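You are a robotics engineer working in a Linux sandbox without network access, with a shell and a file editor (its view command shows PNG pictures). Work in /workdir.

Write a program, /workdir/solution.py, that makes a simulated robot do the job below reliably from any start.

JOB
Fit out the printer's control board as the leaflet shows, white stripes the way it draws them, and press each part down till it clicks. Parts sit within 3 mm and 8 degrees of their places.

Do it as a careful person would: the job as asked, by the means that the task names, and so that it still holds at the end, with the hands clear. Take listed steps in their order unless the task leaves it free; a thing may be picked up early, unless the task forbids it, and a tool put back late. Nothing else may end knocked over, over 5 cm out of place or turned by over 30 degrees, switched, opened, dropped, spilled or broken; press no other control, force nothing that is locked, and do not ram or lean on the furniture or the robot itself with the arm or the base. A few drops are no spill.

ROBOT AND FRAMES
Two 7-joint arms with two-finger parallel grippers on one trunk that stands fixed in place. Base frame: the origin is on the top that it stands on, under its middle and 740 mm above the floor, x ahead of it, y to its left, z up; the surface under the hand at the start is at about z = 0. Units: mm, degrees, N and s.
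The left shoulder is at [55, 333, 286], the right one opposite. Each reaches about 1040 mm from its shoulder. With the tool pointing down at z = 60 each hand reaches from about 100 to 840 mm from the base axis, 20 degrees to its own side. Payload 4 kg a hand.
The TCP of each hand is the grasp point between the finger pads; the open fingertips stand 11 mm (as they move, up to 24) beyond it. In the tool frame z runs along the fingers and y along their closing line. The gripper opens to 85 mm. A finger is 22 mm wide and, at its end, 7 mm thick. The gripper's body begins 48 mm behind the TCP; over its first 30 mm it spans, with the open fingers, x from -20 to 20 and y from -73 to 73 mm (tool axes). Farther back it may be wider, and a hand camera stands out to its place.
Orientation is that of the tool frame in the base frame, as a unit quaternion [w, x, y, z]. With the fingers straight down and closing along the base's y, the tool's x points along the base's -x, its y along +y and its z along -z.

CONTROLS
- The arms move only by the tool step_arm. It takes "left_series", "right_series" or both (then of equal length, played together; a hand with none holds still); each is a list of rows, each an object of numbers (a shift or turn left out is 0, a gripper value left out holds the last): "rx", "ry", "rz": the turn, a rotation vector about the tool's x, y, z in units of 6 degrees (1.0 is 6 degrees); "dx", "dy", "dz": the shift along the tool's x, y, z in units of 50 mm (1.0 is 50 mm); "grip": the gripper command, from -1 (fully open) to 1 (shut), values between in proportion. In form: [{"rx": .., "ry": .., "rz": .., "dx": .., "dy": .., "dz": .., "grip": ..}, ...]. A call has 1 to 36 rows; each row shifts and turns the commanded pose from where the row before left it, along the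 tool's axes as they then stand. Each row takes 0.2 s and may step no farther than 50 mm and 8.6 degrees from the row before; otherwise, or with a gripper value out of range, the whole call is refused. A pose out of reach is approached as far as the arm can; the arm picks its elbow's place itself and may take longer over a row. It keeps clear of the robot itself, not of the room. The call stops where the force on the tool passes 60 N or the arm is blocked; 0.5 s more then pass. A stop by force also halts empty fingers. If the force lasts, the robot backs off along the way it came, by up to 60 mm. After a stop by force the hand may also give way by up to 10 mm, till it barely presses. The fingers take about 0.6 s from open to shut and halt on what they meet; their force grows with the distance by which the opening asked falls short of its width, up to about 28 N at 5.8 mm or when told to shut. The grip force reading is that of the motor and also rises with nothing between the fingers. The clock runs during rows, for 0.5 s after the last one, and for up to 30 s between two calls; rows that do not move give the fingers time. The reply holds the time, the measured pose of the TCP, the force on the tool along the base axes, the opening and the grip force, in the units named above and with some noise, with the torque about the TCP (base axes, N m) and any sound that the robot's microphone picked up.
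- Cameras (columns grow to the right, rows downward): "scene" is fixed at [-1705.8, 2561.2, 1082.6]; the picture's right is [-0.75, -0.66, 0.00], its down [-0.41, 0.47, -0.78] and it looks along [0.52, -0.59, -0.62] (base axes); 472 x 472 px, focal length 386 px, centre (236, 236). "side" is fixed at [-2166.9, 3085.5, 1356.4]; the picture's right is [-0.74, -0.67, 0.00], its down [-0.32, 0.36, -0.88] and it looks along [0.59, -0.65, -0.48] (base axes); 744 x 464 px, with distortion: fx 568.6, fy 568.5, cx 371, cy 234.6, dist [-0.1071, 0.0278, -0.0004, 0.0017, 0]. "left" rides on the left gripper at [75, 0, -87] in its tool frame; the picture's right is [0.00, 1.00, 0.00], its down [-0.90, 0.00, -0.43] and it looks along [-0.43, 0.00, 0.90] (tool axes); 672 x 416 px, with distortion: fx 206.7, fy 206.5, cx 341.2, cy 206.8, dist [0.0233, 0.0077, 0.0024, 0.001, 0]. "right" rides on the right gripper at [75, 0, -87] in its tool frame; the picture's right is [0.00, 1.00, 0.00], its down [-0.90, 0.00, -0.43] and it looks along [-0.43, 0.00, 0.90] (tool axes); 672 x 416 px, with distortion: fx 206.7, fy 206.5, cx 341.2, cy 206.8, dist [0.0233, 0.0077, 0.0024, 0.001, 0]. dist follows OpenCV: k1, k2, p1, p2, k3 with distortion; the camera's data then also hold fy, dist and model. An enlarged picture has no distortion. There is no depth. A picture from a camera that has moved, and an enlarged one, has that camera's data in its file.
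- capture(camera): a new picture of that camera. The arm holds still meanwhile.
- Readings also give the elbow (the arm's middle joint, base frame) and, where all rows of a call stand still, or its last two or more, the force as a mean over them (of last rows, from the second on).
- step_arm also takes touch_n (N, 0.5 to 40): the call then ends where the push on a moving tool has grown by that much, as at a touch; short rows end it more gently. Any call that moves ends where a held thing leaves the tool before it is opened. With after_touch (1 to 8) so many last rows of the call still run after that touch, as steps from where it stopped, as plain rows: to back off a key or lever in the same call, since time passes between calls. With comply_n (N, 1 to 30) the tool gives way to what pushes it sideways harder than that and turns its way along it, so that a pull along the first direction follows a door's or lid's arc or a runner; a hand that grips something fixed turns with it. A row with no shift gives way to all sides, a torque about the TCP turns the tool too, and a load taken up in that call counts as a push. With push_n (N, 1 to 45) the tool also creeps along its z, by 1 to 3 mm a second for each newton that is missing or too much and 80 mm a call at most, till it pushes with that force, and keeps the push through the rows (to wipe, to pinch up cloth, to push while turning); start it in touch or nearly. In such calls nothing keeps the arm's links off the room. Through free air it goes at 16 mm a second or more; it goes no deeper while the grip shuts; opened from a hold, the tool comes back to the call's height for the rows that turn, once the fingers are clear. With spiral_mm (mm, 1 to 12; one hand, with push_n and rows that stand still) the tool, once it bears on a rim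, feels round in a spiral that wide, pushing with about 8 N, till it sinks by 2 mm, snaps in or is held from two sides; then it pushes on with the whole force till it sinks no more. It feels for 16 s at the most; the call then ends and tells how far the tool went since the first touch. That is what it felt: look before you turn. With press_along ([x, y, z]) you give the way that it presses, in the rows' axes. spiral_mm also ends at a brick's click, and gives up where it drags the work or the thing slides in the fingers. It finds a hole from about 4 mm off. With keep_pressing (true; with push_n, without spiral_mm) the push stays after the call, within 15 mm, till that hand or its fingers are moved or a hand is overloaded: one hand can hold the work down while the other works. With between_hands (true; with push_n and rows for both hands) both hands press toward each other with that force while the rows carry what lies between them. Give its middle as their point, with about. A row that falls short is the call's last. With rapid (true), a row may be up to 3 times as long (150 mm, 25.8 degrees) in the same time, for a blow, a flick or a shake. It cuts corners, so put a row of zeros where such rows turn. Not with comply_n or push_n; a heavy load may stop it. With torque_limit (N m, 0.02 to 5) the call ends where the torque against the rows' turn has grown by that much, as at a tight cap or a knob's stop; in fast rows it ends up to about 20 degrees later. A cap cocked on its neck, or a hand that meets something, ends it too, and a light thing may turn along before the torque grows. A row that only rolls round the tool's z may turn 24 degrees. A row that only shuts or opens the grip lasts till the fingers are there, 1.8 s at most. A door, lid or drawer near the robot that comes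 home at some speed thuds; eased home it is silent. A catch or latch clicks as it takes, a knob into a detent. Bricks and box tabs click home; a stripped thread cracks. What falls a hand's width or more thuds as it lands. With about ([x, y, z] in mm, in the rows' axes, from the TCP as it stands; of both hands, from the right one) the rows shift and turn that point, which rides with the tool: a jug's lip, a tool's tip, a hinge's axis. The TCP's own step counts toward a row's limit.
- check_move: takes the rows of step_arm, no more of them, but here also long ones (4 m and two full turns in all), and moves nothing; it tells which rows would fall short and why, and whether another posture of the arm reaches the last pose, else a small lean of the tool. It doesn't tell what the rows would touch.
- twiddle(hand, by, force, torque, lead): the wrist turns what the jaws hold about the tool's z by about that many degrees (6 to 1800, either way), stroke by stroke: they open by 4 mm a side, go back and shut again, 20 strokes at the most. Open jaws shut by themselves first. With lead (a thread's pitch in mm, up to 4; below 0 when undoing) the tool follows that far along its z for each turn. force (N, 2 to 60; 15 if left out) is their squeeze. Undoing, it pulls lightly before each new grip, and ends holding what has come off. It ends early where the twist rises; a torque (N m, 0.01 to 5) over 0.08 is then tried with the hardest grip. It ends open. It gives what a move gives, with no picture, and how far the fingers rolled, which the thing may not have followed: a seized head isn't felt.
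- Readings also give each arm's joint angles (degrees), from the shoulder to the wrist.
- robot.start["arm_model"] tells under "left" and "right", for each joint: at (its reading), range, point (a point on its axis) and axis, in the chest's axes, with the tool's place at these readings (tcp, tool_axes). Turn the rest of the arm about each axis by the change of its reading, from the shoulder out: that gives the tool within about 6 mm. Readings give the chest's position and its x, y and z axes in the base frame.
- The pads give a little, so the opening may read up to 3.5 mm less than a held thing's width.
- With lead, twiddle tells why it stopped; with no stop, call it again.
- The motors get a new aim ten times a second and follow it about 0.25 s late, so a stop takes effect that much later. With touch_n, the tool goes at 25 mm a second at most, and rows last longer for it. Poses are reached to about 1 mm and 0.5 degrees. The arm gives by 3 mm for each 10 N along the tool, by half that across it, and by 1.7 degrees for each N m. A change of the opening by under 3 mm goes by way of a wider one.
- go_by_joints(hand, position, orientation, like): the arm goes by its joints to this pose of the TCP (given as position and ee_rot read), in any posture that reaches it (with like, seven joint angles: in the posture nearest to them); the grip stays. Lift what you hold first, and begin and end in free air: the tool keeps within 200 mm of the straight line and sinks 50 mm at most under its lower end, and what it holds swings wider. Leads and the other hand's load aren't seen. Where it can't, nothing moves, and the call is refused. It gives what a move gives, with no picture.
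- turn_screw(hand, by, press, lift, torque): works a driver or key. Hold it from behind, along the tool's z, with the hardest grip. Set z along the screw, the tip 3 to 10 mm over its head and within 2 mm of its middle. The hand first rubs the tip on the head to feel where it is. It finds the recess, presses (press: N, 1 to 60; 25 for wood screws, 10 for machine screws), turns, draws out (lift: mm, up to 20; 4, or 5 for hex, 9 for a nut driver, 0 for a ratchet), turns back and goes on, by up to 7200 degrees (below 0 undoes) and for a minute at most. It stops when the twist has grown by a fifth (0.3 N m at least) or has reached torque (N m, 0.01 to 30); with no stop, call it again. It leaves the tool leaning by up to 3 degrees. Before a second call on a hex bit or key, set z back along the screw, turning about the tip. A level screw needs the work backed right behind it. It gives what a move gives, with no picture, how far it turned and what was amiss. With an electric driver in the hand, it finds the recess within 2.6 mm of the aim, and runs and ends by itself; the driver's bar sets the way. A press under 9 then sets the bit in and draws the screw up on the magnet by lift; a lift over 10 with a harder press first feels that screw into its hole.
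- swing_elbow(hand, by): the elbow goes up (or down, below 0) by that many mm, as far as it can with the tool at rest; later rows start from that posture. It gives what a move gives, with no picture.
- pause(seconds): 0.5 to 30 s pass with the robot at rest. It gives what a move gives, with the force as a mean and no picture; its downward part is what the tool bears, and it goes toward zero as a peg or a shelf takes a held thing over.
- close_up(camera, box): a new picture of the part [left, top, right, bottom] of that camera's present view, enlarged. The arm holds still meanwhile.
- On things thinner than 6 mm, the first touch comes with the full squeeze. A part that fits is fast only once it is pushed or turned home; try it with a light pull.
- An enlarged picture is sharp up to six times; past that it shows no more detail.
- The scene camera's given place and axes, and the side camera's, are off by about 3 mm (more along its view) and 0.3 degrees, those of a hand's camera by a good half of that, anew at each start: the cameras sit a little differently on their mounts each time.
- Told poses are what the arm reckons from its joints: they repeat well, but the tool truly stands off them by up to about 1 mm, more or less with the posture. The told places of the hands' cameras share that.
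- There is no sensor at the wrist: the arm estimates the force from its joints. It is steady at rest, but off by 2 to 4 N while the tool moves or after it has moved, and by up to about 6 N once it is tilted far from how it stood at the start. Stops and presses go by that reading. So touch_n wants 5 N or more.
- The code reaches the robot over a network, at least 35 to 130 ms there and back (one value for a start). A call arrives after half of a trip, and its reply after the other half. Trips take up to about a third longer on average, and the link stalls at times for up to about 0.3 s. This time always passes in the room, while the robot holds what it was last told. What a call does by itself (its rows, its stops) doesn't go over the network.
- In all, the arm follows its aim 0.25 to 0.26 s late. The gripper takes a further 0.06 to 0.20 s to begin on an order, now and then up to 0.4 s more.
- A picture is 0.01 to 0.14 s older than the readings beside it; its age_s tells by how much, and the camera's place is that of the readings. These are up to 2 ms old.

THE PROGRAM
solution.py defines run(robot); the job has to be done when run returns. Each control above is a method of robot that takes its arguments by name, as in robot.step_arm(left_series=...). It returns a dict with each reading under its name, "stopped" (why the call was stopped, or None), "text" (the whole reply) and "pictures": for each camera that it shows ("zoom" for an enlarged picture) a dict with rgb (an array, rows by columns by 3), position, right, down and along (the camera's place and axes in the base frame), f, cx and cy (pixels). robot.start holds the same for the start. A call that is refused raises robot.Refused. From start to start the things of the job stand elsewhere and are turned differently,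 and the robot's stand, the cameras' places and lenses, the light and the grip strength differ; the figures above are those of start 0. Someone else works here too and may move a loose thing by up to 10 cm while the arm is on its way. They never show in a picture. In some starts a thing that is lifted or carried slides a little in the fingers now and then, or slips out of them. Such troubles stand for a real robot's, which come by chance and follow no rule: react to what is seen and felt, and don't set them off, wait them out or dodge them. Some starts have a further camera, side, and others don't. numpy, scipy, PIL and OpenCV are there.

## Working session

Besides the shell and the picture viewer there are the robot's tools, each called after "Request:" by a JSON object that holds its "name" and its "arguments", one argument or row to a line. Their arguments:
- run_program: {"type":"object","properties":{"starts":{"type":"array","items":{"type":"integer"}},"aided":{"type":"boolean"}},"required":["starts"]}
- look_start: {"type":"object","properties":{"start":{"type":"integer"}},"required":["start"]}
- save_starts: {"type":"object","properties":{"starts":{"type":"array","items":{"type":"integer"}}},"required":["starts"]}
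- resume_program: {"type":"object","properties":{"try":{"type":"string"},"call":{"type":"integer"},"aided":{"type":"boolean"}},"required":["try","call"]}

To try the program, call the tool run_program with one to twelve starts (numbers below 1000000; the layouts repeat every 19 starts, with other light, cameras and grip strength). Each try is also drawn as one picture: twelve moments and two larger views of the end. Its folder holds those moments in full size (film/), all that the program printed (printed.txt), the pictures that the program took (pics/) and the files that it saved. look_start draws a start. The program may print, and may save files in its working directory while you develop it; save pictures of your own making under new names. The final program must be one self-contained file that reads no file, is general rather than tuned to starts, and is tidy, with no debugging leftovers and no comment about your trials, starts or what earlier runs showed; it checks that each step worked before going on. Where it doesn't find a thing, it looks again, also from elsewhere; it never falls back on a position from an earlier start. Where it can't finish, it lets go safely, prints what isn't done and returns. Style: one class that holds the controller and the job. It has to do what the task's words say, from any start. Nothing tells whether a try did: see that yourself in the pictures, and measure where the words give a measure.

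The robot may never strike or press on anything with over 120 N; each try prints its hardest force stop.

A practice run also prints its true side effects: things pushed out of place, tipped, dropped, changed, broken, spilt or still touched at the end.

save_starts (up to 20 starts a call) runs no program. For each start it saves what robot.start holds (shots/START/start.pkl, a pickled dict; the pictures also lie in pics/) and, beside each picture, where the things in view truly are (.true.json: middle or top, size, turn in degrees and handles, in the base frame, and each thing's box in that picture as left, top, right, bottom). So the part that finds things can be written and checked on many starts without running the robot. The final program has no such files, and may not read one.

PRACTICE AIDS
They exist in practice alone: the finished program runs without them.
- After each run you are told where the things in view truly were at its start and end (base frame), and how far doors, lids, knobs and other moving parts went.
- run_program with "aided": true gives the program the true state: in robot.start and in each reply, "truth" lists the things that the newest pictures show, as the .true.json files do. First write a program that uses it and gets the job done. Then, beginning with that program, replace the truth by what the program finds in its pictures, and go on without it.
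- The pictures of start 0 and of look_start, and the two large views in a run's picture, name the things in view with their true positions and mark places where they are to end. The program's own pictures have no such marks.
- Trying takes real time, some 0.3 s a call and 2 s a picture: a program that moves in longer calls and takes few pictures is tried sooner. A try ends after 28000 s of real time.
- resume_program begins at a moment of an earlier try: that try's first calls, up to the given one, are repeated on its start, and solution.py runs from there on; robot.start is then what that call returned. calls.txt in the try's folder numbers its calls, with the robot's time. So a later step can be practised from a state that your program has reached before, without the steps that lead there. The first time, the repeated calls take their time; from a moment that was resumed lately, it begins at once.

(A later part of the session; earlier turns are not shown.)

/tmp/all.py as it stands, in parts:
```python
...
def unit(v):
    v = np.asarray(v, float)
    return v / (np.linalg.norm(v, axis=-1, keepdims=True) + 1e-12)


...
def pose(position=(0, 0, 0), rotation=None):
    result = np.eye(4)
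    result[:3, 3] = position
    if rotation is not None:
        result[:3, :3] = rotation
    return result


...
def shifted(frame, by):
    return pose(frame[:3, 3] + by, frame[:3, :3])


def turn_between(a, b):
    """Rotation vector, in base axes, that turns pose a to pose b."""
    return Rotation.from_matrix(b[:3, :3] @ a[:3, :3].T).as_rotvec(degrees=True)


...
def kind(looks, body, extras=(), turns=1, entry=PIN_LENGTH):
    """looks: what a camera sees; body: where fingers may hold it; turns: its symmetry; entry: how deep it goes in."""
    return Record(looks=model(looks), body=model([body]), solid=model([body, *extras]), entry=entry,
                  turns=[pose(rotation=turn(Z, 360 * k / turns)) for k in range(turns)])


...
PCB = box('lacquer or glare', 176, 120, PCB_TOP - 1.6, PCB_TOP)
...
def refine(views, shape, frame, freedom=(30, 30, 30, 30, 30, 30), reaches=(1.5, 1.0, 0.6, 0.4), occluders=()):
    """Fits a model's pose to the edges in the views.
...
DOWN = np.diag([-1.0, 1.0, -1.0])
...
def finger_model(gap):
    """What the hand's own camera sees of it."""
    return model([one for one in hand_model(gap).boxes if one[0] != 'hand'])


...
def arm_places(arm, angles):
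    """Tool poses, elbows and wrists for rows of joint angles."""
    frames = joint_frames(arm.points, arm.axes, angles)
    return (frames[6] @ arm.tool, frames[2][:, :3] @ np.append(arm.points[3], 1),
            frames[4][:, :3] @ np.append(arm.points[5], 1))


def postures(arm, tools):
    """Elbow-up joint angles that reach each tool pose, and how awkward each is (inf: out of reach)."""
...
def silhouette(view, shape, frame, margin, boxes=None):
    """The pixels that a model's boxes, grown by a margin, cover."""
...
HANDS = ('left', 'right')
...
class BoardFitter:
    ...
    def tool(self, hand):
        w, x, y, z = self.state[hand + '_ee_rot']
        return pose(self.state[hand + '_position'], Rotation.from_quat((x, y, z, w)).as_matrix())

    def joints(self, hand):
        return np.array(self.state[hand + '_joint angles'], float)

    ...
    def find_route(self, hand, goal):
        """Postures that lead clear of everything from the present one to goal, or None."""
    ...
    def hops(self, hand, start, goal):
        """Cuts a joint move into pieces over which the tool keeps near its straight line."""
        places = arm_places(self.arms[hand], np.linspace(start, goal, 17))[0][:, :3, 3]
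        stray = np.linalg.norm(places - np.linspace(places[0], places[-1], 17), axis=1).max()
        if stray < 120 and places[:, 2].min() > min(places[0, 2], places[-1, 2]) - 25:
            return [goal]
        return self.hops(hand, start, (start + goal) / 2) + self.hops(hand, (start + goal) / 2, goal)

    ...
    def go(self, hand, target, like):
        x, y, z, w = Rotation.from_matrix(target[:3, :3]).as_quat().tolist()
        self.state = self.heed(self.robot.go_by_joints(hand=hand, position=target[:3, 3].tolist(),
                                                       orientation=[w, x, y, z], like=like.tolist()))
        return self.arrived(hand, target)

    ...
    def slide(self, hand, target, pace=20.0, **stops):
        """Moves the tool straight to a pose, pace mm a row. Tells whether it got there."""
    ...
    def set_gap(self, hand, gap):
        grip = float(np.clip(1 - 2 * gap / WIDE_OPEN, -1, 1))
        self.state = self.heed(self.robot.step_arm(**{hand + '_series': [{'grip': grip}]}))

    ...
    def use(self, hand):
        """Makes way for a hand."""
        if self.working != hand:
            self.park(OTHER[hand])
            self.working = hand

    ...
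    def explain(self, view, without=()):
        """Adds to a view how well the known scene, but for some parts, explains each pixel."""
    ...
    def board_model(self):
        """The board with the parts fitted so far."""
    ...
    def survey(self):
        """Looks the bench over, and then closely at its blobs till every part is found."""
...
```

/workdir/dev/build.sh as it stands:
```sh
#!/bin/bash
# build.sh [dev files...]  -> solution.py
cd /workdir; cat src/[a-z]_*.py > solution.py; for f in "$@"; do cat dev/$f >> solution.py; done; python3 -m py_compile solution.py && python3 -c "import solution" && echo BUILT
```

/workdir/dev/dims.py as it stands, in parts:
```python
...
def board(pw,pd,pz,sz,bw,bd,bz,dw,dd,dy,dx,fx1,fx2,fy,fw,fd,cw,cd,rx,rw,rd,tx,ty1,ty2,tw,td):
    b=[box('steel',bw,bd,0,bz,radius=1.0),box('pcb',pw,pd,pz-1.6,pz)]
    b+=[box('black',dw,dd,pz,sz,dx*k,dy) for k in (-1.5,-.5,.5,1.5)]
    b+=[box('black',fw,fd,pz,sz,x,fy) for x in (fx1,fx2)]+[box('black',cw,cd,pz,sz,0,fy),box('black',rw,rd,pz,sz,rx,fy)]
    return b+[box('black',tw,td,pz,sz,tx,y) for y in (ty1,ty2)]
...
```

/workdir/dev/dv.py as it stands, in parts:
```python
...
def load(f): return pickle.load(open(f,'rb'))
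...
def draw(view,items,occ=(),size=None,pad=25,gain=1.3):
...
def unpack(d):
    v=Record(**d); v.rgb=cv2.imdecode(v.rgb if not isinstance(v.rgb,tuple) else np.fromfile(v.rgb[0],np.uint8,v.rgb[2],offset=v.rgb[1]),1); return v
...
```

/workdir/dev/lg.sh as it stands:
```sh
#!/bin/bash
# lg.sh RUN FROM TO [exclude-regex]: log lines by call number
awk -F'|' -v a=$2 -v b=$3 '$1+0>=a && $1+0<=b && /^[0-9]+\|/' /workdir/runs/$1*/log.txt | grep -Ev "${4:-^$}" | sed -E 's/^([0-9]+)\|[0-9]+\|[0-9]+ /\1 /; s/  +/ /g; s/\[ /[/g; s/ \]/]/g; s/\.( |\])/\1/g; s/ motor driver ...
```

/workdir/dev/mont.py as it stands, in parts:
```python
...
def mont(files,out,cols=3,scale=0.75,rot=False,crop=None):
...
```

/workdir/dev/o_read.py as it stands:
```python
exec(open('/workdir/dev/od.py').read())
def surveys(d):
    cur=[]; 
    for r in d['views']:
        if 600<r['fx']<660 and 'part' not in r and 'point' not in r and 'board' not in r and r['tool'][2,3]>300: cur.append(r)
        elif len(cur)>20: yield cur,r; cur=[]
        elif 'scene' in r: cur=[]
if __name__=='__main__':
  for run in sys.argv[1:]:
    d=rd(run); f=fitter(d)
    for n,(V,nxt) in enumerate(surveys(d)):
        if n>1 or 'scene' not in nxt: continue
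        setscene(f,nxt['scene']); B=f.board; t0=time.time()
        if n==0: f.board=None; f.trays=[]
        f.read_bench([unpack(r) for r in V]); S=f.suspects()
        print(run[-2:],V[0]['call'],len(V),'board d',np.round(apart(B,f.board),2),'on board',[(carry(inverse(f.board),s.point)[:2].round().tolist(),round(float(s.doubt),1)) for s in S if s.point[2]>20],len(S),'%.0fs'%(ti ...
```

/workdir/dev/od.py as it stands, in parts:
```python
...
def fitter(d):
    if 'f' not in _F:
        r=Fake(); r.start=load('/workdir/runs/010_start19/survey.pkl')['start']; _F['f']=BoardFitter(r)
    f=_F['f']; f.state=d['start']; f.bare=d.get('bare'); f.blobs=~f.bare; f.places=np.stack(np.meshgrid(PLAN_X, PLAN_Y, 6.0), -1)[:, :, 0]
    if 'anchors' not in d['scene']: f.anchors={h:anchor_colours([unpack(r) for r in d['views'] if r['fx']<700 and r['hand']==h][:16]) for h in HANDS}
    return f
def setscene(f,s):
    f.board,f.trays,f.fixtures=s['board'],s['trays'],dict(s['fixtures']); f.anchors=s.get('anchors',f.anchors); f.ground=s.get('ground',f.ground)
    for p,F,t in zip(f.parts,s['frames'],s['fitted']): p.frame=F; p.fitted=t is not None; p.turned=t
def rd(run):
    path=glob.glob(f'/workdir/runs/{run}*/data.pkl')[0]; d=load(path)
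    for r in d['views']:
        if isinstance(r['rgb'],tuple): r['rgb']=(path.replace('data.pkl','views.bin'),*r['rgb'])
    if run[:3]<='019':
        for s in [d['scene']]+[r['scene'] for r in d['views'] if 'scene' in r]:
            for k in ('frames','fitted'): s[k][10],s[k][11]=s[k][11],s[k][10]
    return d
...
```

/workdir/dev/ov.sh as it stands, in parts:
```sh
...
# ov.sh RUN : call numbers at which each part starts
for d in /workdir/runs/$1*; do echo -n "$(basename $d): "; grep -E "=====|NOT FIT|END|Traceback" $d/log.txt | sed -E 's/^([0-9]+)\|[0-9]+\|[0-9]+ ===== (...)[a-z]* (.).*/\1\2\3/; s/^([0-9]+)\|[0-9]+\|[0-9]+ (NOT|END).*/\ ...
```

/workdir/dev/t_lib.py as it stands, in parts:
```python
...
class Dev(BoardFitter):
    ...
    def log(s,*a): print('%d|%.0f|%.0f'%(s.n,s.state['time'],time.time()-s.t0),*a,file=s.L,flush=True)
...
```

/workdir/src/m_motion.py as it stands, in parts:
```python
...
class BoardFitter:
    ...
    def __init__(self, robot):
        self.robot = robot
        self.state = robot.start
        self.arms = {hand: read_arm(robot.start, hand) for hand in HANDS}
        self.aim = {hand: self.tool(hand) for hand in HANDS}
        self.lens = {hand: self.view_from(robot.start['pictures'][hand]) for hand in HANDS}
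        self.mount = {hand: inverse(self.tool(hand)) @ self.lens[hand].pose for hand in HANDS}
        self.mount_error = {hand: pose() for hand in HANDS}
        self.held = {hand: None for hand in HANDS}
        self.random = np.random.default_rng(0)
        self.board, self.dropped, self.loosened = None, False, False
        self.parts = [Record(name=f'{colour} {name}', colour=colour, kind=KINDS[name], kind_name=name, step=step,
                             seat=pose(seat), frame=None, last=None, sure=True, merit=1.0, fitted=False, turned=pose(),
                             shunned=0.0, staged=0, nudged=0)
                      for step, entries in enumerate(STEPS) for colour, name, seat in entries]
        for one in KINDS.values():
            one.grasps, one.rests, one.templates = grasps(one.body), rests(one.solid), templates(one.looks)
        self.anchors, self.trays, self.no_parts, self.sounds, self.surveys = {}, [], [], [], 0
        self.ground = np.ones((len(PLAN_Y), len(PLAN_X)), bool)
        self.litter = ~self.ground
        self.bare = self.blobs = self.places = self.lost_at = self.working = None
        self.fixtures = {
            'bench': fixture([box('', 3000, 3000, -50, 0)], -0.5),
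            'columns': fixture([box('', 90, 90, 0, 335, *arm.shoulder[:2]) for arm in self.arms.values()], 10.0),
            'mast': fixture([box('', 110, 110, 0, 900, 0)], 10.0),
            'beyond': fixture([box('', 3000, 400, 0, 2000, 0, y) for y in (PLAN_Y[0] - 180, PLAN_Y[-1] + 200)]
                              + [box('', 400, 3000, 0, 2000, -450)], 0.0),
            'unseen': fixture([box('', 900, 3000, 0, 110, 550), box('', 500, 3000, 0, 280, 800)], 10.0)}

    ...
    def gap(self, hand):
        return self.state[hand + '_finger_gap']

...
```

```bash
cd /workdir && W=190 dev/lg.sh 021_start88 740 850 'slide True|set_gap|snap|board True|seat True True|! step_arm stopped|nothing' | tail -32 | head -30; cat > /tmp/a.py <<'E'
exec(open('/workdir/dev/od.py').read())
d=rd('021_start88'); f=fitter(d); P={p.name:p for p in f.parts}; p=P['pale fan bridge']
r=[r for r in d['views'] if r['call']>=816 and 'scene' in r][0]; setscene(f,r['scene']); print(r['call'],p.frame)
F=[r for r in d['views'] if r['call']>=816 and r.get('answers')][0]['answers'][0][1]; print(F)
print(f.fixtures['wall'].frame, f.board[:3,3])
E
python3 /tmp/a.py
```

```text
741 hold True [-0.7 0.1 -0.5] [0.1 0 0] f0.75 
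741 plan greenP right w16 lean45 c2.1 cost 3.8 SEAT
744 hold True [-0.6 0.1 -1.4] [0.1 -1.5 0] f0.77 
746 hold True [0 0 0.1] [0 0.2 0] f0.76 
752 press_in True at [-2.7 0.7 -1.6] [] (17s)
757 FITTED greenP
757 ===== pale fan bridge pale fan bridge c[616 517.6 23.4] up[0 0 1] yaw91
757 plan pale fan bridge left w44 lean0 c2.0 cost 2.4 SEAT
764 sight d[0.4 0 0.1] [0.1 0 0.1] f0.91 c0.99
766 sight d[-0.2 -0.1 0] [0 0 0] f0.88 c0.99
770 slide False z99.5 err[-0.1 -0.2 -0.6] F[0 2 0] stopped in row 4 (left hand): the held thing left the tool; the commanded pose is now the measured one
773 travel FAILED left [390 795 430] z[0 0 -1] x[0 -1 0] from [-29 39 2 59 -13 82 -88]
816 survey missing [] (89s)
816 plan pale fan bridge None
822 tips_over left top [698.4 519.03 47.05] shift [-24 0 0] z[0.43 -0.26 -0.87] (22s)
827 nudge pale fan bridge (29s)
829 identify left [686 519 24] pale fan bridge c[713.3 519.5 26.7] up[0.04 0 -1] yaw-90 m 0.90 s 0.93 | other None | alt 0.62
829 look_again pale fan bridge True
829 plan pale fan bridge None
833 tips_over left top [713.36 519.08 17.25] shift [-20.78 12 0] z[0.5 -0.01 -0.87]
838 nudge pale fan bridge (14s)
841 identify left [703 526 27] pale fan bridge c[713.8 519.6 26.5] up[-0.05 0.02 -1] yaw90 m 0.89 s 0.91 | other None | alt 0.76
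841 look_again pale fan bridge True
841 plan pale fan bridge None
845 tips_over left top [714.64 518.65 15.42] shift [-12 20.78 0] z[0.5 -0.01 -0.87]
850 nudge pale fan bridge (15s)
829 None
[[ -0.    -1.     0.   713.24]
 [ -1.     0.    -0.04 520.44]
 [  0.04  -0.    -1.    50.23]
 [  0.     0.     0.     1.  ]]
[[   1.    0.    0.  746.]
 [   0.    1.    0. -780.]
 [   0.    0.    1.    0.]
 [   0.    0.    0.    1.]] [462.99 135.88  -0.17]
```

```bash
cd /workdir && cat > /tmp/a.py <<'E'
exec(open('/workdir/dev/od.py').read())
d=rd('021_start88'); f=fitter(d); P={p.name:p for p in f.parts}; p=P['pale fan bridge']
ims=[]
for r in d['views']:
    if r['call'] in (764,766,829,841): 
        v=unpack(r); F=r['answers'][0][1] if 'answers' in r else r['fit']; ims.append(cv2.resize(draw(v,[(p.kind.looks,F)],gain=1.1),None,fx=.5,fy=.5,interpolation=cv2.INTER_AREA))
mont(ims,'pics/m.png',2,1)
E
python3 /tmp/a.py; W=200 dev/lg.sh 021_start88 766 772; grep -n -i "bridge" runs/021_start88/*.txt | grep -v "log.txt" | head -5 | cut -c1-300
```

```text
766 sight d[-0.2 -0.1 0] [0 0 0] f0.88 c0.99
767 slide True z54.5 err[-0.6 0 -0.5] F[0 1 1] 
768 set_gap gap 44.0 force 31 F[1.2 2.2 1.5]
770 ! step_arm stopped in row 4 (left hand): the held thing left the tool; the commanded pose is now the measured one []
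770 slide False z99.5 err[-0.1 -0.2 -0.6] F[0 2 0] stopped in row 4 (left hand): the held thing left the tool; the commanded pose is now the measured one
runs/021_start88/printed.txt:1:not fitted ['pale fan bridge']
```

View /workdir/pics/m.png

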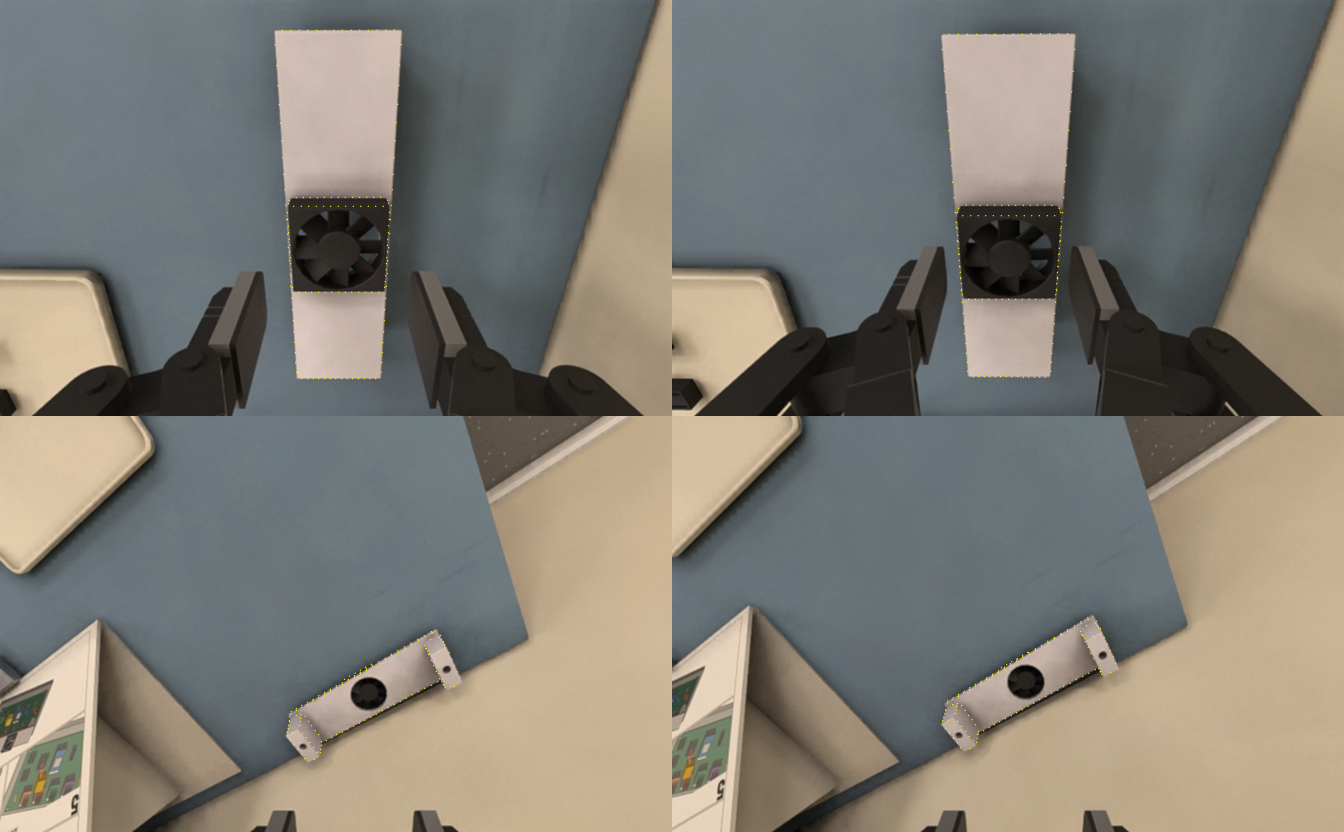

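```bash
cd /workdir && cat > /tmp/a.py <<'E'
exec(open('/workdir/dev/od.py').read())
d=rd('021_start88'); f=fitter(d); P={p.name:p for p in f.parts}
ims=[]
for r in d['views']:
    if r['call'] in (233,237) and 'board' in r: 
        setscene(f,r['scene']); v=f.explain(unpack(r)); im=draw(v,[(f.board_model(),r['board'])],v.occluders,gain=1.2)
        m=cv2.resize(silhouette(v,finger_model(v.gap),v.tool,0).astype(np.uint8),None,fx=2,fy=2); cv2.drawContours(im,cv2.findContours(m,cv2.RETR_LIST,1)[0],-1,(0,0,255),2)
        ims.append(cv2.resize(im,None,fx=.5,fy=.5,interpolation=cv2.INTER_AREA)); print(refine([v], f.board_model(), r['prior'], (2, 2, 0.5, 0.1, 0.1, 0.7), (3, 2, 1.5, 1, 0.6), v.occluders)[1])
mont(ims,'pics/m.png',2,1)
E
python3 /tmp/a.py; W=200 dev/lg.sh 021_start88 228 250 'slide True|set_gap'; W=200 dev/lg.sh 021_start81 285 312 'slide True|set_gap|sight'
```

```text
0.4474505682730645
230 hold True [0 -0.1 -0.1] [0.1 0.1 0] f0.89 
230 plan purpleD right w19 lean60 c8.4 cost 10.3 SEAT
233 board False [0.2 2.2 0] yaw -0.05 z-0.2 s0.37
237 find_board False [462.56 135.6 -0.2] (20s)
237 plan purpleD right w19 lean60 c8.4 cost 10.3 SEAT
239 board False [0.2 2.4 0] yaw -0.07 z-0.2 s0.38
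243 find_board False [462.56 135.6 -0.2] (17s)
243 plan purpleD right w19 lean60 c6.8 cost 26.7 STAGE purpleD c[128 -28 7] up[0 0 1] yaw120
244 REFUSED go_by_joints it found no way there; nothing moved
245 REFUSED go_by_joints it found no way there; nothing moved
246 REFUSED go_by_joints it found no way there; nothing moved
246 travel FAILED right [166 -6 67] z[-0.75 -0.43 -0.5] x[-0.43 -0.25 0.87] from [82 44 -4 89 72 68 -128] (8s)
246 plan purpleD right w19 lean60 c6.8 cost 29.2 STAGE purpleD c[128 -28 7] up[0 0 1] yaw120
247 REFUSED go_by_joints it found no way there; nothing moved
292 hold True [0 0.1 0.1] [0 0.1 0] f0.94 nostripe 
292 plan orangeD right w19 lean-135 c6.7 cost 25.6 STAGE orangeD c[272 36 12.5] up[0 1 0] yaw-150
293 REFUSED go_by_joints it found no way there; nothing moved
294 REFUSED go_by_joints it found no way there; nothing moved
295 REFUSED go_by_joints it found no way there; nothing moved
295 travel FAILED right [290 5 74] z[-0.35 0.61 -0.71] x[0.35 -0.61 -0.71] from [-2 52 -26 106 -23 53 138]
295 plan orangeD right w19 lean-135 c6.7 cost 28.1 STAGE orangeD c[272 36 12.5] up[0 1 0] yaw-150
296 REFUSED go_by_joints it found no way there; nothing moved
297 REFUSED go_by_joints it found no way there; nothing moved
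298 REFUSED go_by_joints it found no way there; nothing moved
298 travel FAILED right [290 5 74] z[-0.35 0.61 -0.71] x[0.35 -0.61 -0.71] from [-2 52 -26 106 -23 53 138]
298 plan orangeD right w19 lean-135 c6.7 cost 30.6 STAGE orangeD c[272 36 12.5] up[0 1 0] yaw-150
299 REFUSED go_by_joints it found no way there; nothing moved
300 REFUSED go_by_joints it found no way there; nothing moved
301 REFUSED go_by_joints it found no way there; nothing moved
301 travel FAILED right [290 5 74] z[-0.35 0.61 -0.71] x[0.35 -0.61 -0.71] from [-2 52 -26 106 -23 53 138]
301 plan orangeD right w19 lean-135 c6.7 cost 33.1 STAGE orangeD c[272 36 12.5] up[0 1 0] yaw-150
302 REFUSED go_by_joints it found no way there; nothing moved
303 REFUSED go_by_joints it found no way there; nothing moved
304 REFUSED go_by_joints it found no way there; nothing moved
304 travel FAILED right [290 5 74] z[-0.35 0.61 -0.71] x[0.35 -0.61 -0.71] from [-2 52 -26 106 -23 53 138]
304 plan orangeD right w19 lean-135 c6.7 cost 35.6 STAGE orangeD c[272 36 12.5] up[0 1 0] yaw-150
305 REFUSED go_by_joints it found no way there; nothing moved
306 REFUSED go_by_joints it found no way there; nothing moved
307 REFUSED go_by_joints it found no way there; nothing moved
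307 travel FAILED right [290 5 74] z[-0.35 0.61 -0.71] x[0.35 -0.61 -0.71] from [-2 52 -26 106 -23 53 138]
307 travel FAILED right [429 60 67] z[-0.54 0.46 -0.71] x[-0.54 0.45 0.71] from [-2 52 -26 106 -23 53 138]
309 hold True [0 0.1 0.1] [0 0.1 0] f0.93 nostripe 
```

View /workdir/pics/m.png

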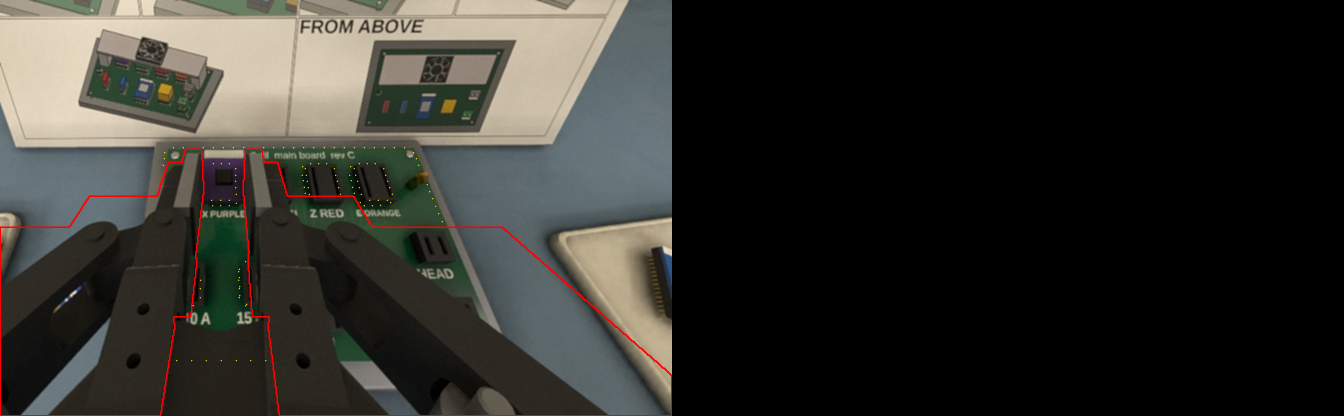

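```bash
cd /workdir && grep -h " board " runs/02[01]*/log.txt | grep -oE "board (True|False).* s[0-9.]+" | sed -E 's/board (True|False).* s([0-9.]+)/\1 \2/' | awk '{printf "%s %.1f\n",$1,$2}' | sort | uniq -c | paste -s; for d in runs/02[01]*; do grep -A1 REFUSED $d/log.txt | grep -v "^--" | grep -v REFUSED | sed -E 's/^([0-9]+)\|[0-9]+\|[0-9]+/\1/; s/  +/ /g' | cut -c1-130 | awk -v d=${d:5} '{k=$0; sub(/^[0-9]+ /,"",k); if(k!=p) print d,$0; p=k}'; done | head -40; grep -h REFUSED runs/02[01]*/log.txt | sed -E 's/^[0-9|]+ +//' | sort | uniq -c
```

```text
      2 False 0.4	      4 True 0.5	     21 True 0.6	    124 True 0.7	    310 True 0.8	     86 True 0.9	      1 True 1.0
020_start60 234 hold False [-0.3 -0.1 -2.7] [ 0.2 27.8 -0.2] f0.79 nostripe red motor driver
020_start60 706 hold True [-1.5 -0. 1.6] [-0. -0.8 0.1] f0.78 
020_start64 536 travel FAILED right [427. -58. 100.] z[-0.01 0.5 -0.87] x[ 0.01 -0.87 -0.5 ] from [ 4. 21. 1. 137. 103. -36. -44.] (10s)
020_start64 540 travel FAILED right [427. -58. 100.] z[-0.01 0.5 -0.87] x[ 0.01 -0.87 -0.5 ] from [ -7. 26. -28. 125. 87. -12. -68.]
020_start64 545 hold True [-0.7 0.1 -0.3] [-0.2 -4.2 0.2] f0.99 
020_start71 418 travel FAILED right [221. 34. 71.] z[-0. -0. -1.] x[-0.87 -0.5 0. ] from [ -26. 50. 24. 127. -52. 70. -141.]
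020_start71 431 travel FAILED right [221. 34. 71.] z[-0. -0. -1.] x[-0.87 -0.5 0. ] from [ 3. 44. -11. 112. -12. 71. -138.] (9s)
020_start71 482 travel FAILED left [431. 84. 99.] z[ 0. 0.5 -0.87] x[-0. -0.87 -0.5 ] from [ 24. 30. -0. 119. 107. -31. -23.] (9s)
020_start71 485 travel FAILED left [431. 84. 99.] z[ 0. 0.5 -0.87] x[-0. -0.87 -0.5 ] from [ 24. 30. -0. 119. 107. -31. -23.]
020_start71 489 hold True [0.2 0.1 0.2] [-0. -2.8 0. ] f0.99 
020_start75 465 board True [0. 0.3 0.2] yaw -0.19 z0.5 s0.81
020_start78 203 travel FAILED left [370. 66. 104.] z[ 0.5 -0.01 -0.87] x[ 0.87 -0.01 0.5 ] from [ 41. 24. -18. 123. -77. 28. 72.] (12s)
020_start78 206 travel FAILED left [370. 66. 104.] z[ 0.5 -0.01 -0.87] x[ 0.87 -0.01 0.5 ] from [ 41. 24. -18. 123. -77. 28. 72.]
020_start80 559 board True [-0.4 -0. 0.1] yaw 0.23 z0.8 s0.76
021_start81 176 travel FAILED left [461. -66. 100.] z[ 0.71 0. -0.71] x[-0.71 0. -0.71] from [ 40. 20. -2. 122. -106. -36. 55.] (14s)
021_start81 179 travel FAILED left [461. -66. 100.] z[ 0.71 0. -0.71] x[-0.71 0. -0.71] from [ 40. 20. -2. 122. -106. -36. 55.]
021_start81 182 travel FAILED left [287. 9. 73.] z[-0.35 0.61 -0.71] x[ 0.35 -0.61 -0.71] from [ 40. 20. -2. 122. -106. -36. 55.]
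021_start81 295 travel FAILED right [290. 5. 74.] z[-0.35 0.61 -0.71] x[ 0.35 -0.61 -0.71] from [ -2. 52. -26. 106. -23. 53. 138.]
021_start88 125 ! go_by_joints stopped (left hand): the held thing left the tool; the commanded pose is now the measured one []
021_start88 246 travel FAILED right [166. -6. 67.] z[-0.75 -0.43 -0.5 ] x[-0.43 -0.25 0.87] from [ 82. 44. -4. 89. 72. 68. -128.] (8s)
021_start88 251 hold True [ 0.1 -0.1 -0.1] [ 0.1 0.1 -0.1] f0.90 
021_start93 215 hold True [-0. 0.1 0. ] [0. 0. 0.] f0.78 
021_start93 519 board True [0.4 0.1 0.5] yaw 0.07 z0.5 s0.65
     80 REFUSED go_by_joints it found no way there; nothing moved
```

```bash
cd /workdir && ls runs/021_start81; sed -n 290,297p runs/021_start81/calls.txt | cut -c1-330; python3 - <<'E'
import pickle
d=pickle.load(open('/workdir/runs/021_start81/data.pkl','rb')); print(d['start']['arm_model']['right']['range'])
E
```

```text
calls.txt
data.pkl
film
film.png
log.txt
pics
printed.txt
solution.py
views.bin
290 570.6 s go_by_joints
291 576.0 s go_by_joints
292 580.0 s go_by_joints
293 580.2 s close_up
294 582.1 s step_arm
295 582.2 s close_up
296 584.5 s step_arm
297 585.5 s step_arm
[[-175.0, 175.0], [-126.0, 126.0], [-175.0, 175.0], [2.0, 145.0], [-175.0, 175.0], [-117.0, 117.0], [-175.0, 175.0]]
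```

```bash
cd /workdir && cat > /tmp/a.py <<'E'
exec(open('/workdir/dev/od.py').read())
d=rd('021_start81'); f=fitter(d)
C=[('right',[-2,52,-26,106,-23,53,138],(290,5,74),(-.35,.61,-.71),(.35,-.61,-.71)),
('left',[40,20,-2,122,-106,-36,55],(461,-66,100),(.71,0,-.71),(-.71,0,-.71)),
('left',[41,24,-18,123,-77,28,72],(370,66,104),(.5,0,-.87),(.87,0,.5)),
('right',[-26,50,24,127,-52,70,-141],(221,34,71),(0,0,-1),(-.87,-.5,0)),
('right',[4,21,1,137,103,-36,-44],(427,-58,100),(0,.5,-.87),(0,-.87,-.5)),
('right',[82,44,-4,89,72,68,-128],(166,-6,67),(-.75,-.43,-.5),(-.43,-.25,.87))]
for h,q,p,z,x in C:
    z=unit(z); y=unit(np.cross(z,x)); T=pose(p,np.column_stack([np.cross(y,z),y,z])); arm=f.arms[h]
    o,a=postures(arm,T); c=a[0]+abs(o[0]-q).max(1)/120; k=np.argsort(c)[:2]
    print(h,q,'at',arm_places(arm,np.array(q,float))[0][0][:3,3].round())
    for i in k:
        P=arm_places(arm,np.linspace(q,o[0,i],9))[0][:,:3,3]
        print('   ->',o[0,i].round(),'hops',len(f.hops(h,np.array(q,float),o[0,i])),'z',P[:,2].round(),'stray %.0f'%np.linalg.norm(P-np.linspace(P[0],P[-1],9),axis=1).max())
E
python3 /tmp/a.py
```

```text
right [-2, 52, -26, 106, -23, 53, 138] at [322. -69.  67.]
   -> [ 23.  42.   0. 122. -69.  49. -21.] hops 1 z [67. 69. 71. 72. 73. 74. 74. 74. 74.] stray 19
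   -> [  5.  46. -25. 121. -55.  33. -33.] hops 1 z [67. 70. 73. 75. 76. 77. 77. 76. 74.] stray 15
left [40, 20, -2, 122, -106, -36, 55] at [512. 157. 204.]
   -> [ 65.  43.   0. 109.  83.  40.  42.] hops 3 z [204. 210. 196. 162. 118.  78.  57.  64. 100.] stray 194
   -> [ 82.  45.  25. 109.  70.  25.  49.] hops 3 z [204. 212. 203. 175. 135.  95.  70.  71. 100.] stray 162
left [41, 24, -18, 123, -77, 28, 72] at [ 176. -145.  189.]
   -> [  59.   26.    0.  131. -103.  -26.   48.] hops 1 z [189. 168. 149. 132. 118. 108. 102. 101. 104.] stray 51
   -> [ 40.  29. -25. 131. -97. -38.  44.] hops 1 z [189. 168. 150. 133. 120. 110. 103. 101. 104.] stray 51
right [-26, 50, 24, 127, -52, 70, -141] at [ 306. -320.   67.]
   -> [ 66.  32.   0. 114.   0.  34. 144.] hops 2 z [67. 61. 54. 47. 43. 41. 45. 54. 71.] stray 82
   -> [ 48.  35. -25. 114.  24.  36. 121.] hops 2 z [67. 67. 62. 55. 48. 42. 43. 51. 71.] stray 98
right [4, 21, 1, 137, 103, -36, -44] at [ 374. -136.  138.]
   -> [ 18.  33.   0. 117. -57.  34. -58.] hops 3 z [138. 138. 133. 120. 103.  84.  72.  76. 100.] stray 190
   -> [ -0.  36. -25. 116. -35.  24. -78.] hops 2 z [138. 139. 136. 127. 111.  94.  82.  81. 100.] stray 156
right [82, 44, -4, 89, 72, 68, -128] at [376. 190. 218.]
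   -> [ 40.  67. -25.  78.  -5.  91. 150.] hops 2 z [218. 166. 120.  83.  56.  40.  37.  46.  67.] stray 133
   -> [ 29.  76. -50.  77.  12.  92. 132.] hops 2 z [218. 156. 101.  58.  28.  13.  15.  34.  67.] stray 140
```

```bash
cd /workdir
cat > dev/t5.py <<'E'
import glob
CASES={'021_start81':[('right',[-2,52,-26,106,-23,53,138],(290,5,74),(-.35,.61,-.71),(.35,-.61,-.71)),('left',[40,20,-2,122,-106,-36,55],(461,-66,100),(.71,0,-.71),(-.71,0,-.71))],
'020_start78':[('left',[41,24,-18,123,-77,28,72],(370,66,104),(.5,0,-.87),(.87,0,.5))],
'020_start71':[('right',[-26,50,24,127,-52,70,-141],(221,34,71),(0,0,-1),(-.87,-.5,0))]}
def body(f):
    for run,cases in CASES.items():
        d=pickle.load(open(f'/workdir/runs/{run}/data.pkl','rb'))
        if np.allclose(d['start']['right_position'],f.state['right_position'],atol=.5) and np.allclose(d['start']['left_position'],f.state['left_position'],atol=.5): break
    s=[r for r in d['views'] if 'scene' in r][0]['scene']
    f.board,f.trays,f.fixtures=s['board'],s['trays'],dict(s['fixtures']); f.fixtures.pop('clutter')
    for hand in HANDS:
        x,y,_=f.tool(hand)[:3,3]; f.slide(hand,pose((min(x,420),y,360),DOWN),40)
    for h,q,p,z,x in cases:
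        z=unit(z); y=unit(np.cross(z,x)); T=pose(p,np.column_stack([np.cross(y,z),y,z])); arm=f.arms[h]; q=np.array(q,float)
        f.use(h); f.set_gap(h,20)
        def goto(q,tag=''):
            try: ok=f.go(h,arm_places(arm,q)[0][0],q); f.log(tag,'ok',ok,'want',q.round(),'got',f.joints(h).round()); return True
            except f.robot.Refused: f.log(tag,'refused',q.round(),'from',f.joints(h).round()); return False
        route=f.find_route(h,q)
        if route is None: f.log('no route'); continue
        for a,b in zip(route,route[1:]):
            for st in f.hops(h,a,b): goto(st,'pre')
        o,a=postures(arm,T); g=o[0,np.argmin(a[0]+abs(o[0]-q).max(1)/120)]
        route=f.find_route(h,g); f.log('route',np.round(route))
        def split(a,b,depth):
            if goto(b,'d%d'%depth): return True
            if depth==3:
                A,B=f.tool(h),arm_places(arm,b)[0][0]; sh=A[:3,:3].T@(B-A)[:3,3]/50; sp=A[:3,:3].T@turn_between(A,B)/6
                r=f.robot.check_move(**{h+'_series':[dict(zip(('dx','dy','dz','rx','ry','rz'),[*sh.tolist(),*sp.tolist()]))]}); f.log('check',r['text'][:500]); return False
            return split(a,(a+b)/2,depth+1) and split((a+b)/2,b,depth+1)
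        for a,b in zip(route,route[1:]):
            for st in f.hops(h,a,b):
                if not split(f.joints(h),st,0): break
        f.slide(h,shifted(f.aim[h],120*Z))
E
dev/build.sh t_lib.py t5.py
```

```text
BUILT
```

Request:
{"name": "run_program", "arguments": {
  "starts": [81,78,71]
}}

```text
start 81: the program ran to its end; ended at 59 s after 17 calls; force stops 0; side effects: none; picture: runs/022_start81/film.png
truly, at the start (base frame, mm): control board middle [458.0, -50.0, 21.0], turned -90.0 degrees; purple motor driver middle [429.0, 375.0, 7.0], turned 68.0 degrees; green motor driver middle [387.0, 150.0, 11.0], turned 81.0 degrees; red motor driver middle [362.0, 328.0, 7.0], turned -114.0 degrees; orange motor driver middle [327.0, 57.0, 7.0], turned 26.0 degrees; processor module middle [423.0, -384.0, 15.0], turned 160.0 degrees; bed relay middle [174.0, -157.0, 12.0], turned 72.0 degrees; blue fuse middle [334.0, -165.0, 3.0], turned -120.0 degrees; red fuse middle [181.0, -8.0, 3.0], turned 103.0 degrees; green terminal plug middle [438.0, -186.0, 12.0], turned -54.0 degrees; grey terminal plug middle [225.0, -176.0, 12.0], turned -156.0 degrees; purple heat sink middle [304.0, 96.0, 7.0], turned -155.0 degrees; green heat sink middle [417.0, 194.0, 11.0], turned 155.0 degrees; red heat sink middle [282.0, -89.0, 7.0], turned -106.0 degrees; orange heat sink middle [303.0, -18.0, 7.0], turned 7.0 degrees; fan bridge middle [556.0, 316.0, 24.0], turned -63.0 degrees
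truly, at the end (base frame, mm): control board middle [458.0, -50.0, 21.0], turned -90.0 degrees; purple motor driver middle [429.0, 375.0, 7.0], turned 68.0 degrees; green motor driver middle [387.0, 150.0, 11.0], turned 81.0 degrees; red motor driver middle [362.0, 328.0, 7.0], turned -114.0 degrees; orange motor driver middle [327.0, 57.0, 7.0], turned 26.0 degrees; processor module middle [423.0, -384.0, 15.0], turned 160.0 degrees; bed relay middle [174.0, -157.0, 12.0], turned 72.0 degrees; blue fuse middle [334.0, -165.0, 3.0], turned -120.0 degrees; red fuse middle [181.0, -8.0, 3.0], turned 103.0 degrees; green terminal plug middle [438.0, -186.0, 12.0], turned -54.0 degrees; grey terminal plug middle [225.0, -176.0, 12.0], turned -156.0 degrees; purple heat sink middle [304.0, 96.0, 7.0], turned -155.0 degrees; green heat sink middle [417.0, 194.0, 11.0], turned 155.0 degrees; red heat sink middle [282.0, -89.0, 7.0], turned -106.0 degrees; orange heat sink middle [303.0, -18.0, 7.0], turned 7.0 degrees; fan bridge middle [556.0, 316.0, 24.0], turned -63.0 degrees

start 78: the program ran to its end; ended at 39 s after 9 calls; force stops 0; side effects: none; picture: runs/022_start78/film.png
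truly, at the start (base frame, mm): control board middle [364.0, 113.0, 21.0], turned -91.0 degrees; purple motor driver middle [231.0, 193.0, 7.0], turned -109.0 degrees; green motor driver middle [608.0, 453.0, 7.0], turned -36.0 degrees; red motor driver middle [561.0, 439.0, 7.0], turned 47.0 degrees; orange motor driver middle [244.0, 321.0, 14.0], turned 176.0 degrees; processor module middle [86.0, -48.0, 7.0], turned 145.0 degrees; bed relay middle [214.0, 62.0, 12.0], turned 38.0 degrees; blue fuse middle [255.0, 8.0, 3.0], turned 164.0 degrees; green terminal plug middle [87.0, -112.0, 12.0], turned -125.0 degrees; grey terminal plug middle [178.0, 141.0, 12.0], turned -1.0 degrees; green heat sink middle [305.0, 504.0, 7.0], turned 142.0 degrees; red heat sink middle [285.0, 253.0, 7.0], turned -139.0 degrees; fan bridge middle [438.0, 460.0, 24.0], turned -90.0 degrees; board leaflet middle [532.0, 111.0, 133.0], turned -91.0 degrees; right module tray middle [268.0, -100.0, 7.0], turned -90.0 degrees; left module tray middle [271.0, 388.0, 7.0], turned -95.0 degrees
truly, at the end (base frame, mm): control board middle [364.0, 113.0, 21.0], turned -91.0 degrees; green motor driver middle [608.0, 453.0, 7.0], turned -36.0 degrees; red motor driver middle [561.0, 439.0, 7.0], turned 47.0 degrees; processor module middle [86.0, -48.0, 7.0], turned 145.0 degrees; green terminal plug middle [87.0, -112.0, 12.0], turned -125.0 degrees; green heat sink middle [305.0, 504.0, 7.0], turned 142.0 degrees; red heat sink middle [285.0, 253.0, 7.0], turned -139.0 degrees; fan bridge middle [438.0, 460.0, 24.0], turned -90.0 degrees; board leaflet middle [532.0, 111.0, 133.0], turned -91.0 degrees; right module tray middle [268.0, -100.0, 7.0], turned -90.0 degrees; blue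 lead middle [263.0, -590.0, 3.0]; left module tray middle [271.0, 388.0, 7.0], turned -95.0 degrees; yellow lead middle [287.0, -530.0, 3.0]; red lead middle [311.0, -590.0, 3.0]; black plug middle [335.0, -580.0, 8.0], turned 180.0 degrees; yellow plug middle [287.0, -782.0, 8.0], turned 180.0 degrees

start 71: the program ran to its end; ended at 50 s after 10 calls; force stops 0; side effects: none; picture: runs/022_start71/film.png
truly, at the start (base frame, mm): control board middle [458.0, 50.0, 21.0], turned -90.0 degrees; green motor driver middle [432.0, 502.0, 7.0], turned -1.0 degrees; orange motor driver middle [333.0, 25.0, 7.0], turned 142.0 degrees; blue fuse middle [392.0, -87.0, 3.0], turned 28.0 degrees; red fuse middle [314.0, -282.0, 12.0], turned 90.0 degrees; green terminal plug middle [416.0, -317.0, 12.0], turned 18.0 degrees; grey terminal plug middle [344.0, -208.0, 16.0], turned 148.0 degrees; purple heat sink middle [435.0, 209.0, 7.0], turned 72.0 degrees; red heat sink middle [442.0, 280.0, 11.0], turned -66.0 degrees; orange heat sink middle [371.0, 380.0, 11.0], turned -153.0 degrees; fan bridge middle [532.0, 401.0, 24.0], turned -115.0 degrees; right module tray middle [368.0, -200.0, 7.0], turned -90.0 degrees; board leaflet middle [626.0, 50.0, 133.0], turned -90.0 degrees; left module tray middle [339.0, 316.0, 7.0], turned -90.0 degrees; black plug middle [435.0, -380.0, 8.0], turned 0.0 degrees; yellow plug middle [387.0, -378.0, 8.0], turned 0.0 degrees
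truly, at the end (base frame, mm): control board middle [458.0, 50.0, 21.0], turned -90.0 degrees; purple motor driver middle [200.0, 414.0, 7.0], turned 169.0 degrees; green motor driver middle [432.0, 502.0, 7.0], turned -1.0 degrees; red motor driver middle [245.0, 354.0, 11.0], turned -159.0 degrees; orange motor driver middle [333.0, 25.0, 7.0], turned 142.0 degrees; processor module middle [149.0, -214.0, 7.0], turned 165.0 degrees; blue fuse middle [392.0, -87.0, 3.0], turned 28.0 degrees; red fuse middle [314.0, -282.0, 12.0], turned 90.0 degrees; green terminal plug middle [416.0, -317.0, 12.0], turned 18.0 degrees; grey terminal plug middle [344.0, -208.0, 16.0], turned 148.0 degrees; purple heat sink middle [435.0, 209.0, 7.0], turned 72.0 degrees; green heat sink middle [239.0, -19.0, 7.0], turned 180.0 degrees; red heat sink middle [442.0, 280.0, 11.0], turned -66.0 degrees; orange heat sink middle [371.0, 380.0, 11.0], turned -153.0 degrees; fan bridge middle [532.0, 401.0, 24.0], turned -115.0 degrees; right module tray middle [368.0, -200.0, 7.0], turned -90.0 degrees
```

```bash
cd /workdir && for s in 81 78 71; do echo == $s; sed -E 's/^([0-9]+)\|[0-9]+\|[0-9]+/\1/; s/  +/ /g; s/\. / /g; s/\[ /[/g' runs/022_start$s/log.txt | grep -v REFUSED | cut -c1-400; done
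```

```text
== 81
6 pre ok True want [-2 52 -26 106 -23 53 138.] got [-2 52 -26 106 -23 53 138.]
6 route [[-2 52 -26 106 -23 53 138.]
 [23 42 0 122 -69 49 -21.]]
7 d0 ok True want [23 42 0 122 -69 49 -21.] got [23 42 -1 122 -68 48 -21.]
12 pre ok True want [-28 9 -4 113 -53 21 88.] got [-30 9 -7 113 -51 20 86.]
13 pre ok True want [40 20 -2 122 -106 -36 55.] got [38 20 -5 122 -105 -37 55.]
13 route [[38 20 -5 122 -105 -37 55.]
 [59 33 0 111 28 25 53.]
 [65 43 0 109 83 40 42.]]
14 d0 ok True want [49 27 -2 116 -38 -6 54.] got [47 27 -4 116 -43 -7 59.]
15 d0 ok True want [59 33 0 111 28 25 53.] got [59 33 0 111 28 25 53.]
16 d0 ok True want [65 43 0 109 83 40 42.] got [65 43 -1 108 83 41 42.]
== 78
6 pre ok True want [-1 21 8 117 -54 69 -140.] got [-2 21 6 117 -53 69 -140.]
7 pre ok True want [41 24 -18 123 -77 28 72.] got [40 24 -20 123 -77 27 72.]
7 route [[40 24 -20 123 -77 27 72.]
 [59 26 0 131 -102 -26 48.]]
8 d0 ok True want [59 26 0 131 -102 -26 48.] got [58 26 -2 131 -102 -27 48.]
== 71
6 pre ok True want [-24 38 0 114 -32 75 -79.] got [-23 38 1 114 -32 75 -78.]
7 pre ok True want [-26 50 24 127 -52 70 -141.] got [-25 50 25 127 -52 71 -140.]
7 route [[-25 50 25 127 -52 71 -140.]
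 [39 33 0 116 -7 47 67.]
 [66 32 0 114 0 34 144.]]
8 d0 ok True want [39 33 0 116 -7 47 67.] got [39 33 0 116 -7 47 66.]
9 d0 ok True want [66 32 0 114 0 34 144.] got [64 32 -4 114 4 34 140.]
```

```bash
cd /workdir && grep -E "^29[23]\|" runs/021_start81/log.txt | cut -c1-100; sed -n 275,286p runs/021_start81/calls.txt | paste -s; cat > dev/t6.py <<'E'
def body(f):
    h='right'; arm=f.arms[h]; q0=f.joints(h); T0=f.tool(h); f.log('at',q0.round(),T0[:3,3],'gap',f.gap(h),'other',f.joints('left').round(),f.tool('left')[:3,3])
    z=unit((-.354,.612,-.707)); y=unit(np.cross(z,(.354,-.612,-.707))); T=pose((290,5,74),np.column_stack([np.cross(y,z),y,z]))
    o,a=postures(arm,T); g=o[0,np.argmin(a[0]+abs(o[0]-q0).max(1)/120)]
    def goto(q,tag='',like=True):
        P=arm_places(arm,q)[0][0]
        try:
            if like: ok=f.go(h,P,q)
            else:
                x,y,z,w=Rotation.from_matrix(P[:3,:3]).as_quat().tolist(); f.state=f.robot.go_by_joints(hand=h,position=P[:3,3].tolist(),orientation=[w,x,y,z]); ok=None
            f.log(tag,'ok',ok,'want',q.round(),'got',f.joints(h).round(),f.state['text'][:0]); return True
        except f.robot.Refused: f.log(tag,'refused',q.round(),'from',f.joints(h).round()); return False
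    def split(a,b,depth):
        if goto(b,'d%d'%depth): return True
        if depth==3:
            A,B=f.tool(h),arm_places(arm,b)[0][0]; sh=A[:3,:3].T@(B-A)[:3,3]/50; sp=A[:3,:3].T@turn_between(A,B)/6
            r=f.robot.check_move(**{h+'_series':[dict(zip(('dx','dy','dz','rx','ry','rz'),[*sh.tolist(),*sp.tolist()]))]}); f.log('check',r['text'][:500]); return False
        return split(a,(a+b)/2,depth+1) and split((a+b)/2,b,depth+1)
    if split(q0,g,0):
        f.log('back'); split(f.joints(h),q0,0)
    f.log('raised'); f.slide(h,shifted(f.aim[h],60*Z)); o,a=postures(arm,shifted(T,60*Z)); g=o[0,np.argmin(a[0]+abs(o[0]-q0).max(1)/120)]
    split(f.joints(h),g,0)
E
sed -i "s/self.lens = {hand: self.view_from(robot.start\['pictures'\]\[hand\]) for hand in HANDS}/&/" src/m_motion.py; cat > dev/t_res.py <<'E'
_run=run
def run(robot):
    st=pickle.load(open('/workdir/runs/010_start19/survey.pkl','rb'))['start']; d=pickle.load(open('/workdir/runs/021_start81/data.pkl','rb'))['start']
    now=dict(robot.start); robot.start.update({k:v for k,v in d.items() if k not in now}); robot.start['pictures']=st['pictures']; _run(robot)
E
dev/build.sh t_lib.py t6.py t_res.py
```

```text
292|539|958 hold True [-0.   0.1  0.1] [-0.   0.1  0. ] f0.94 nostripe 
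292|539|959 plan orange motor driver right w19 lean-135 c6.7 cost 25.6 STAGE orange motor driver c[2
293|539|963    REFUSED go_by_joints it found no way there; nothing moved
275 537.2 s step_arm	276 538.7 s step_arm	277 538.8 s close_up	278 548.9 s go_by_joints	279 549.0 s close_up	280 550.6 s step_arm	281 552.2 s step_arm	282 553.0 s step_arm	283 554.3 s step_arm	284 555.5 s step_arm	285 556.7 s step_arm	286 556.8 s close_up
BUILT
```

Request:
{"name": "resume_program", "arguments": {
  "try": "021_start81",
  "call": 276
}}

```text
start 81: the program ran to its end; ended at 566 s after 4 calls; force stops 0; side effects: none; picture: runs/023_start81/film.png
truly, at the start (base frame, mm): control board middle [458.0, -50.0, 21.0], turned -90.0 degrees; purple motor driver middle [429.0, 375.0, 7.0], turned 68.0 degrees; green motor driver middle [387.0, 150.0, 11.0], turned 81.0 degrees; red motor driver middle [362.0, 328.0, 7.0], turned -114.0 degrees; orange motor driver middle [327.0, 57.0, 7.0], turned 26.0 degrees; processor module middle [423.0, -384.0, 15.0], turned 160.0 degrees; bed relay middle [174.0, -157.0, 12.0], turned 72.0 degrees; blue fuse middle [334.0, -165.0, 3.0], turned -120.0 degrees; red fuse middle [181.0, -8.0, 3.0], turned 103.0 degrees; green terminal plug middle [438.0, -186.0, 12.0], turned -54.0 degrees; grey terminal plug middle [225.0, -176.0, 12.0], turned -156.0 degrees; purple heat sink middle [304.0, 96.0, 7.0], turned -155.0 degrees; green heat sink middle [417.0, 194.0, 11.0], turned 155.0 degrees; red heat sink middle [282.0, -89.0, 7.0], turned -106.0 degrees; orange heat sink middle [303.0, -18.0, 7.0], turned 7.0 degrees; fan bridge middle [556.0, 316.0, 24.0], turned -63.0 degrees
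truly, at the end (base frame, mm): control board middle [458.0, -50.0, 21.0], turned -90.0 degrees; purple motor driver middle [488.0, -2.0, 32.0], turned -90.0 degrees; green motor driver middle [488.0, -34.0, 32.0], turned -90.0 degrees; red motor driver middle [488.0, -66.0, 32.0], turned -90.0 degrees; orange motor driver middle [332.0, -1.0, 7.0], turned -121.0 degrees; processor module middle [423.0, -384.0, 15.0], turned 160.0 degrees; bed relay middle [174.0, -157.0, 12.0], turned 72.0 degrees; blue fuse middle [334.0, -165.0, 3.0], turned -120.0 degrees; red fuse middle [181.0, -8.0, 3.0], turned 103.0 degrees; green terminal plug middle [438.0, -186.0, 12.0], turned -54.0 degrees; grey terminal plug middle [225.0, -176.0, 12.0], turned -156.0 degrees; purple heat sink middle [304.0, 96.0, 7.0], turned -155.0 degrees; green heat sink middle [417.0, 194.0, 11.0], turned 155.0 degrees; red heat sink middle [282.0, -89.0, 7.0], turned -106.0 degrees; orange heat sink middle [303.0, -18.0, 7.0], turned 7.0 degrees; fan bridge middle [556.0, 316.0, 24.0], turned -63.0 degrees
```

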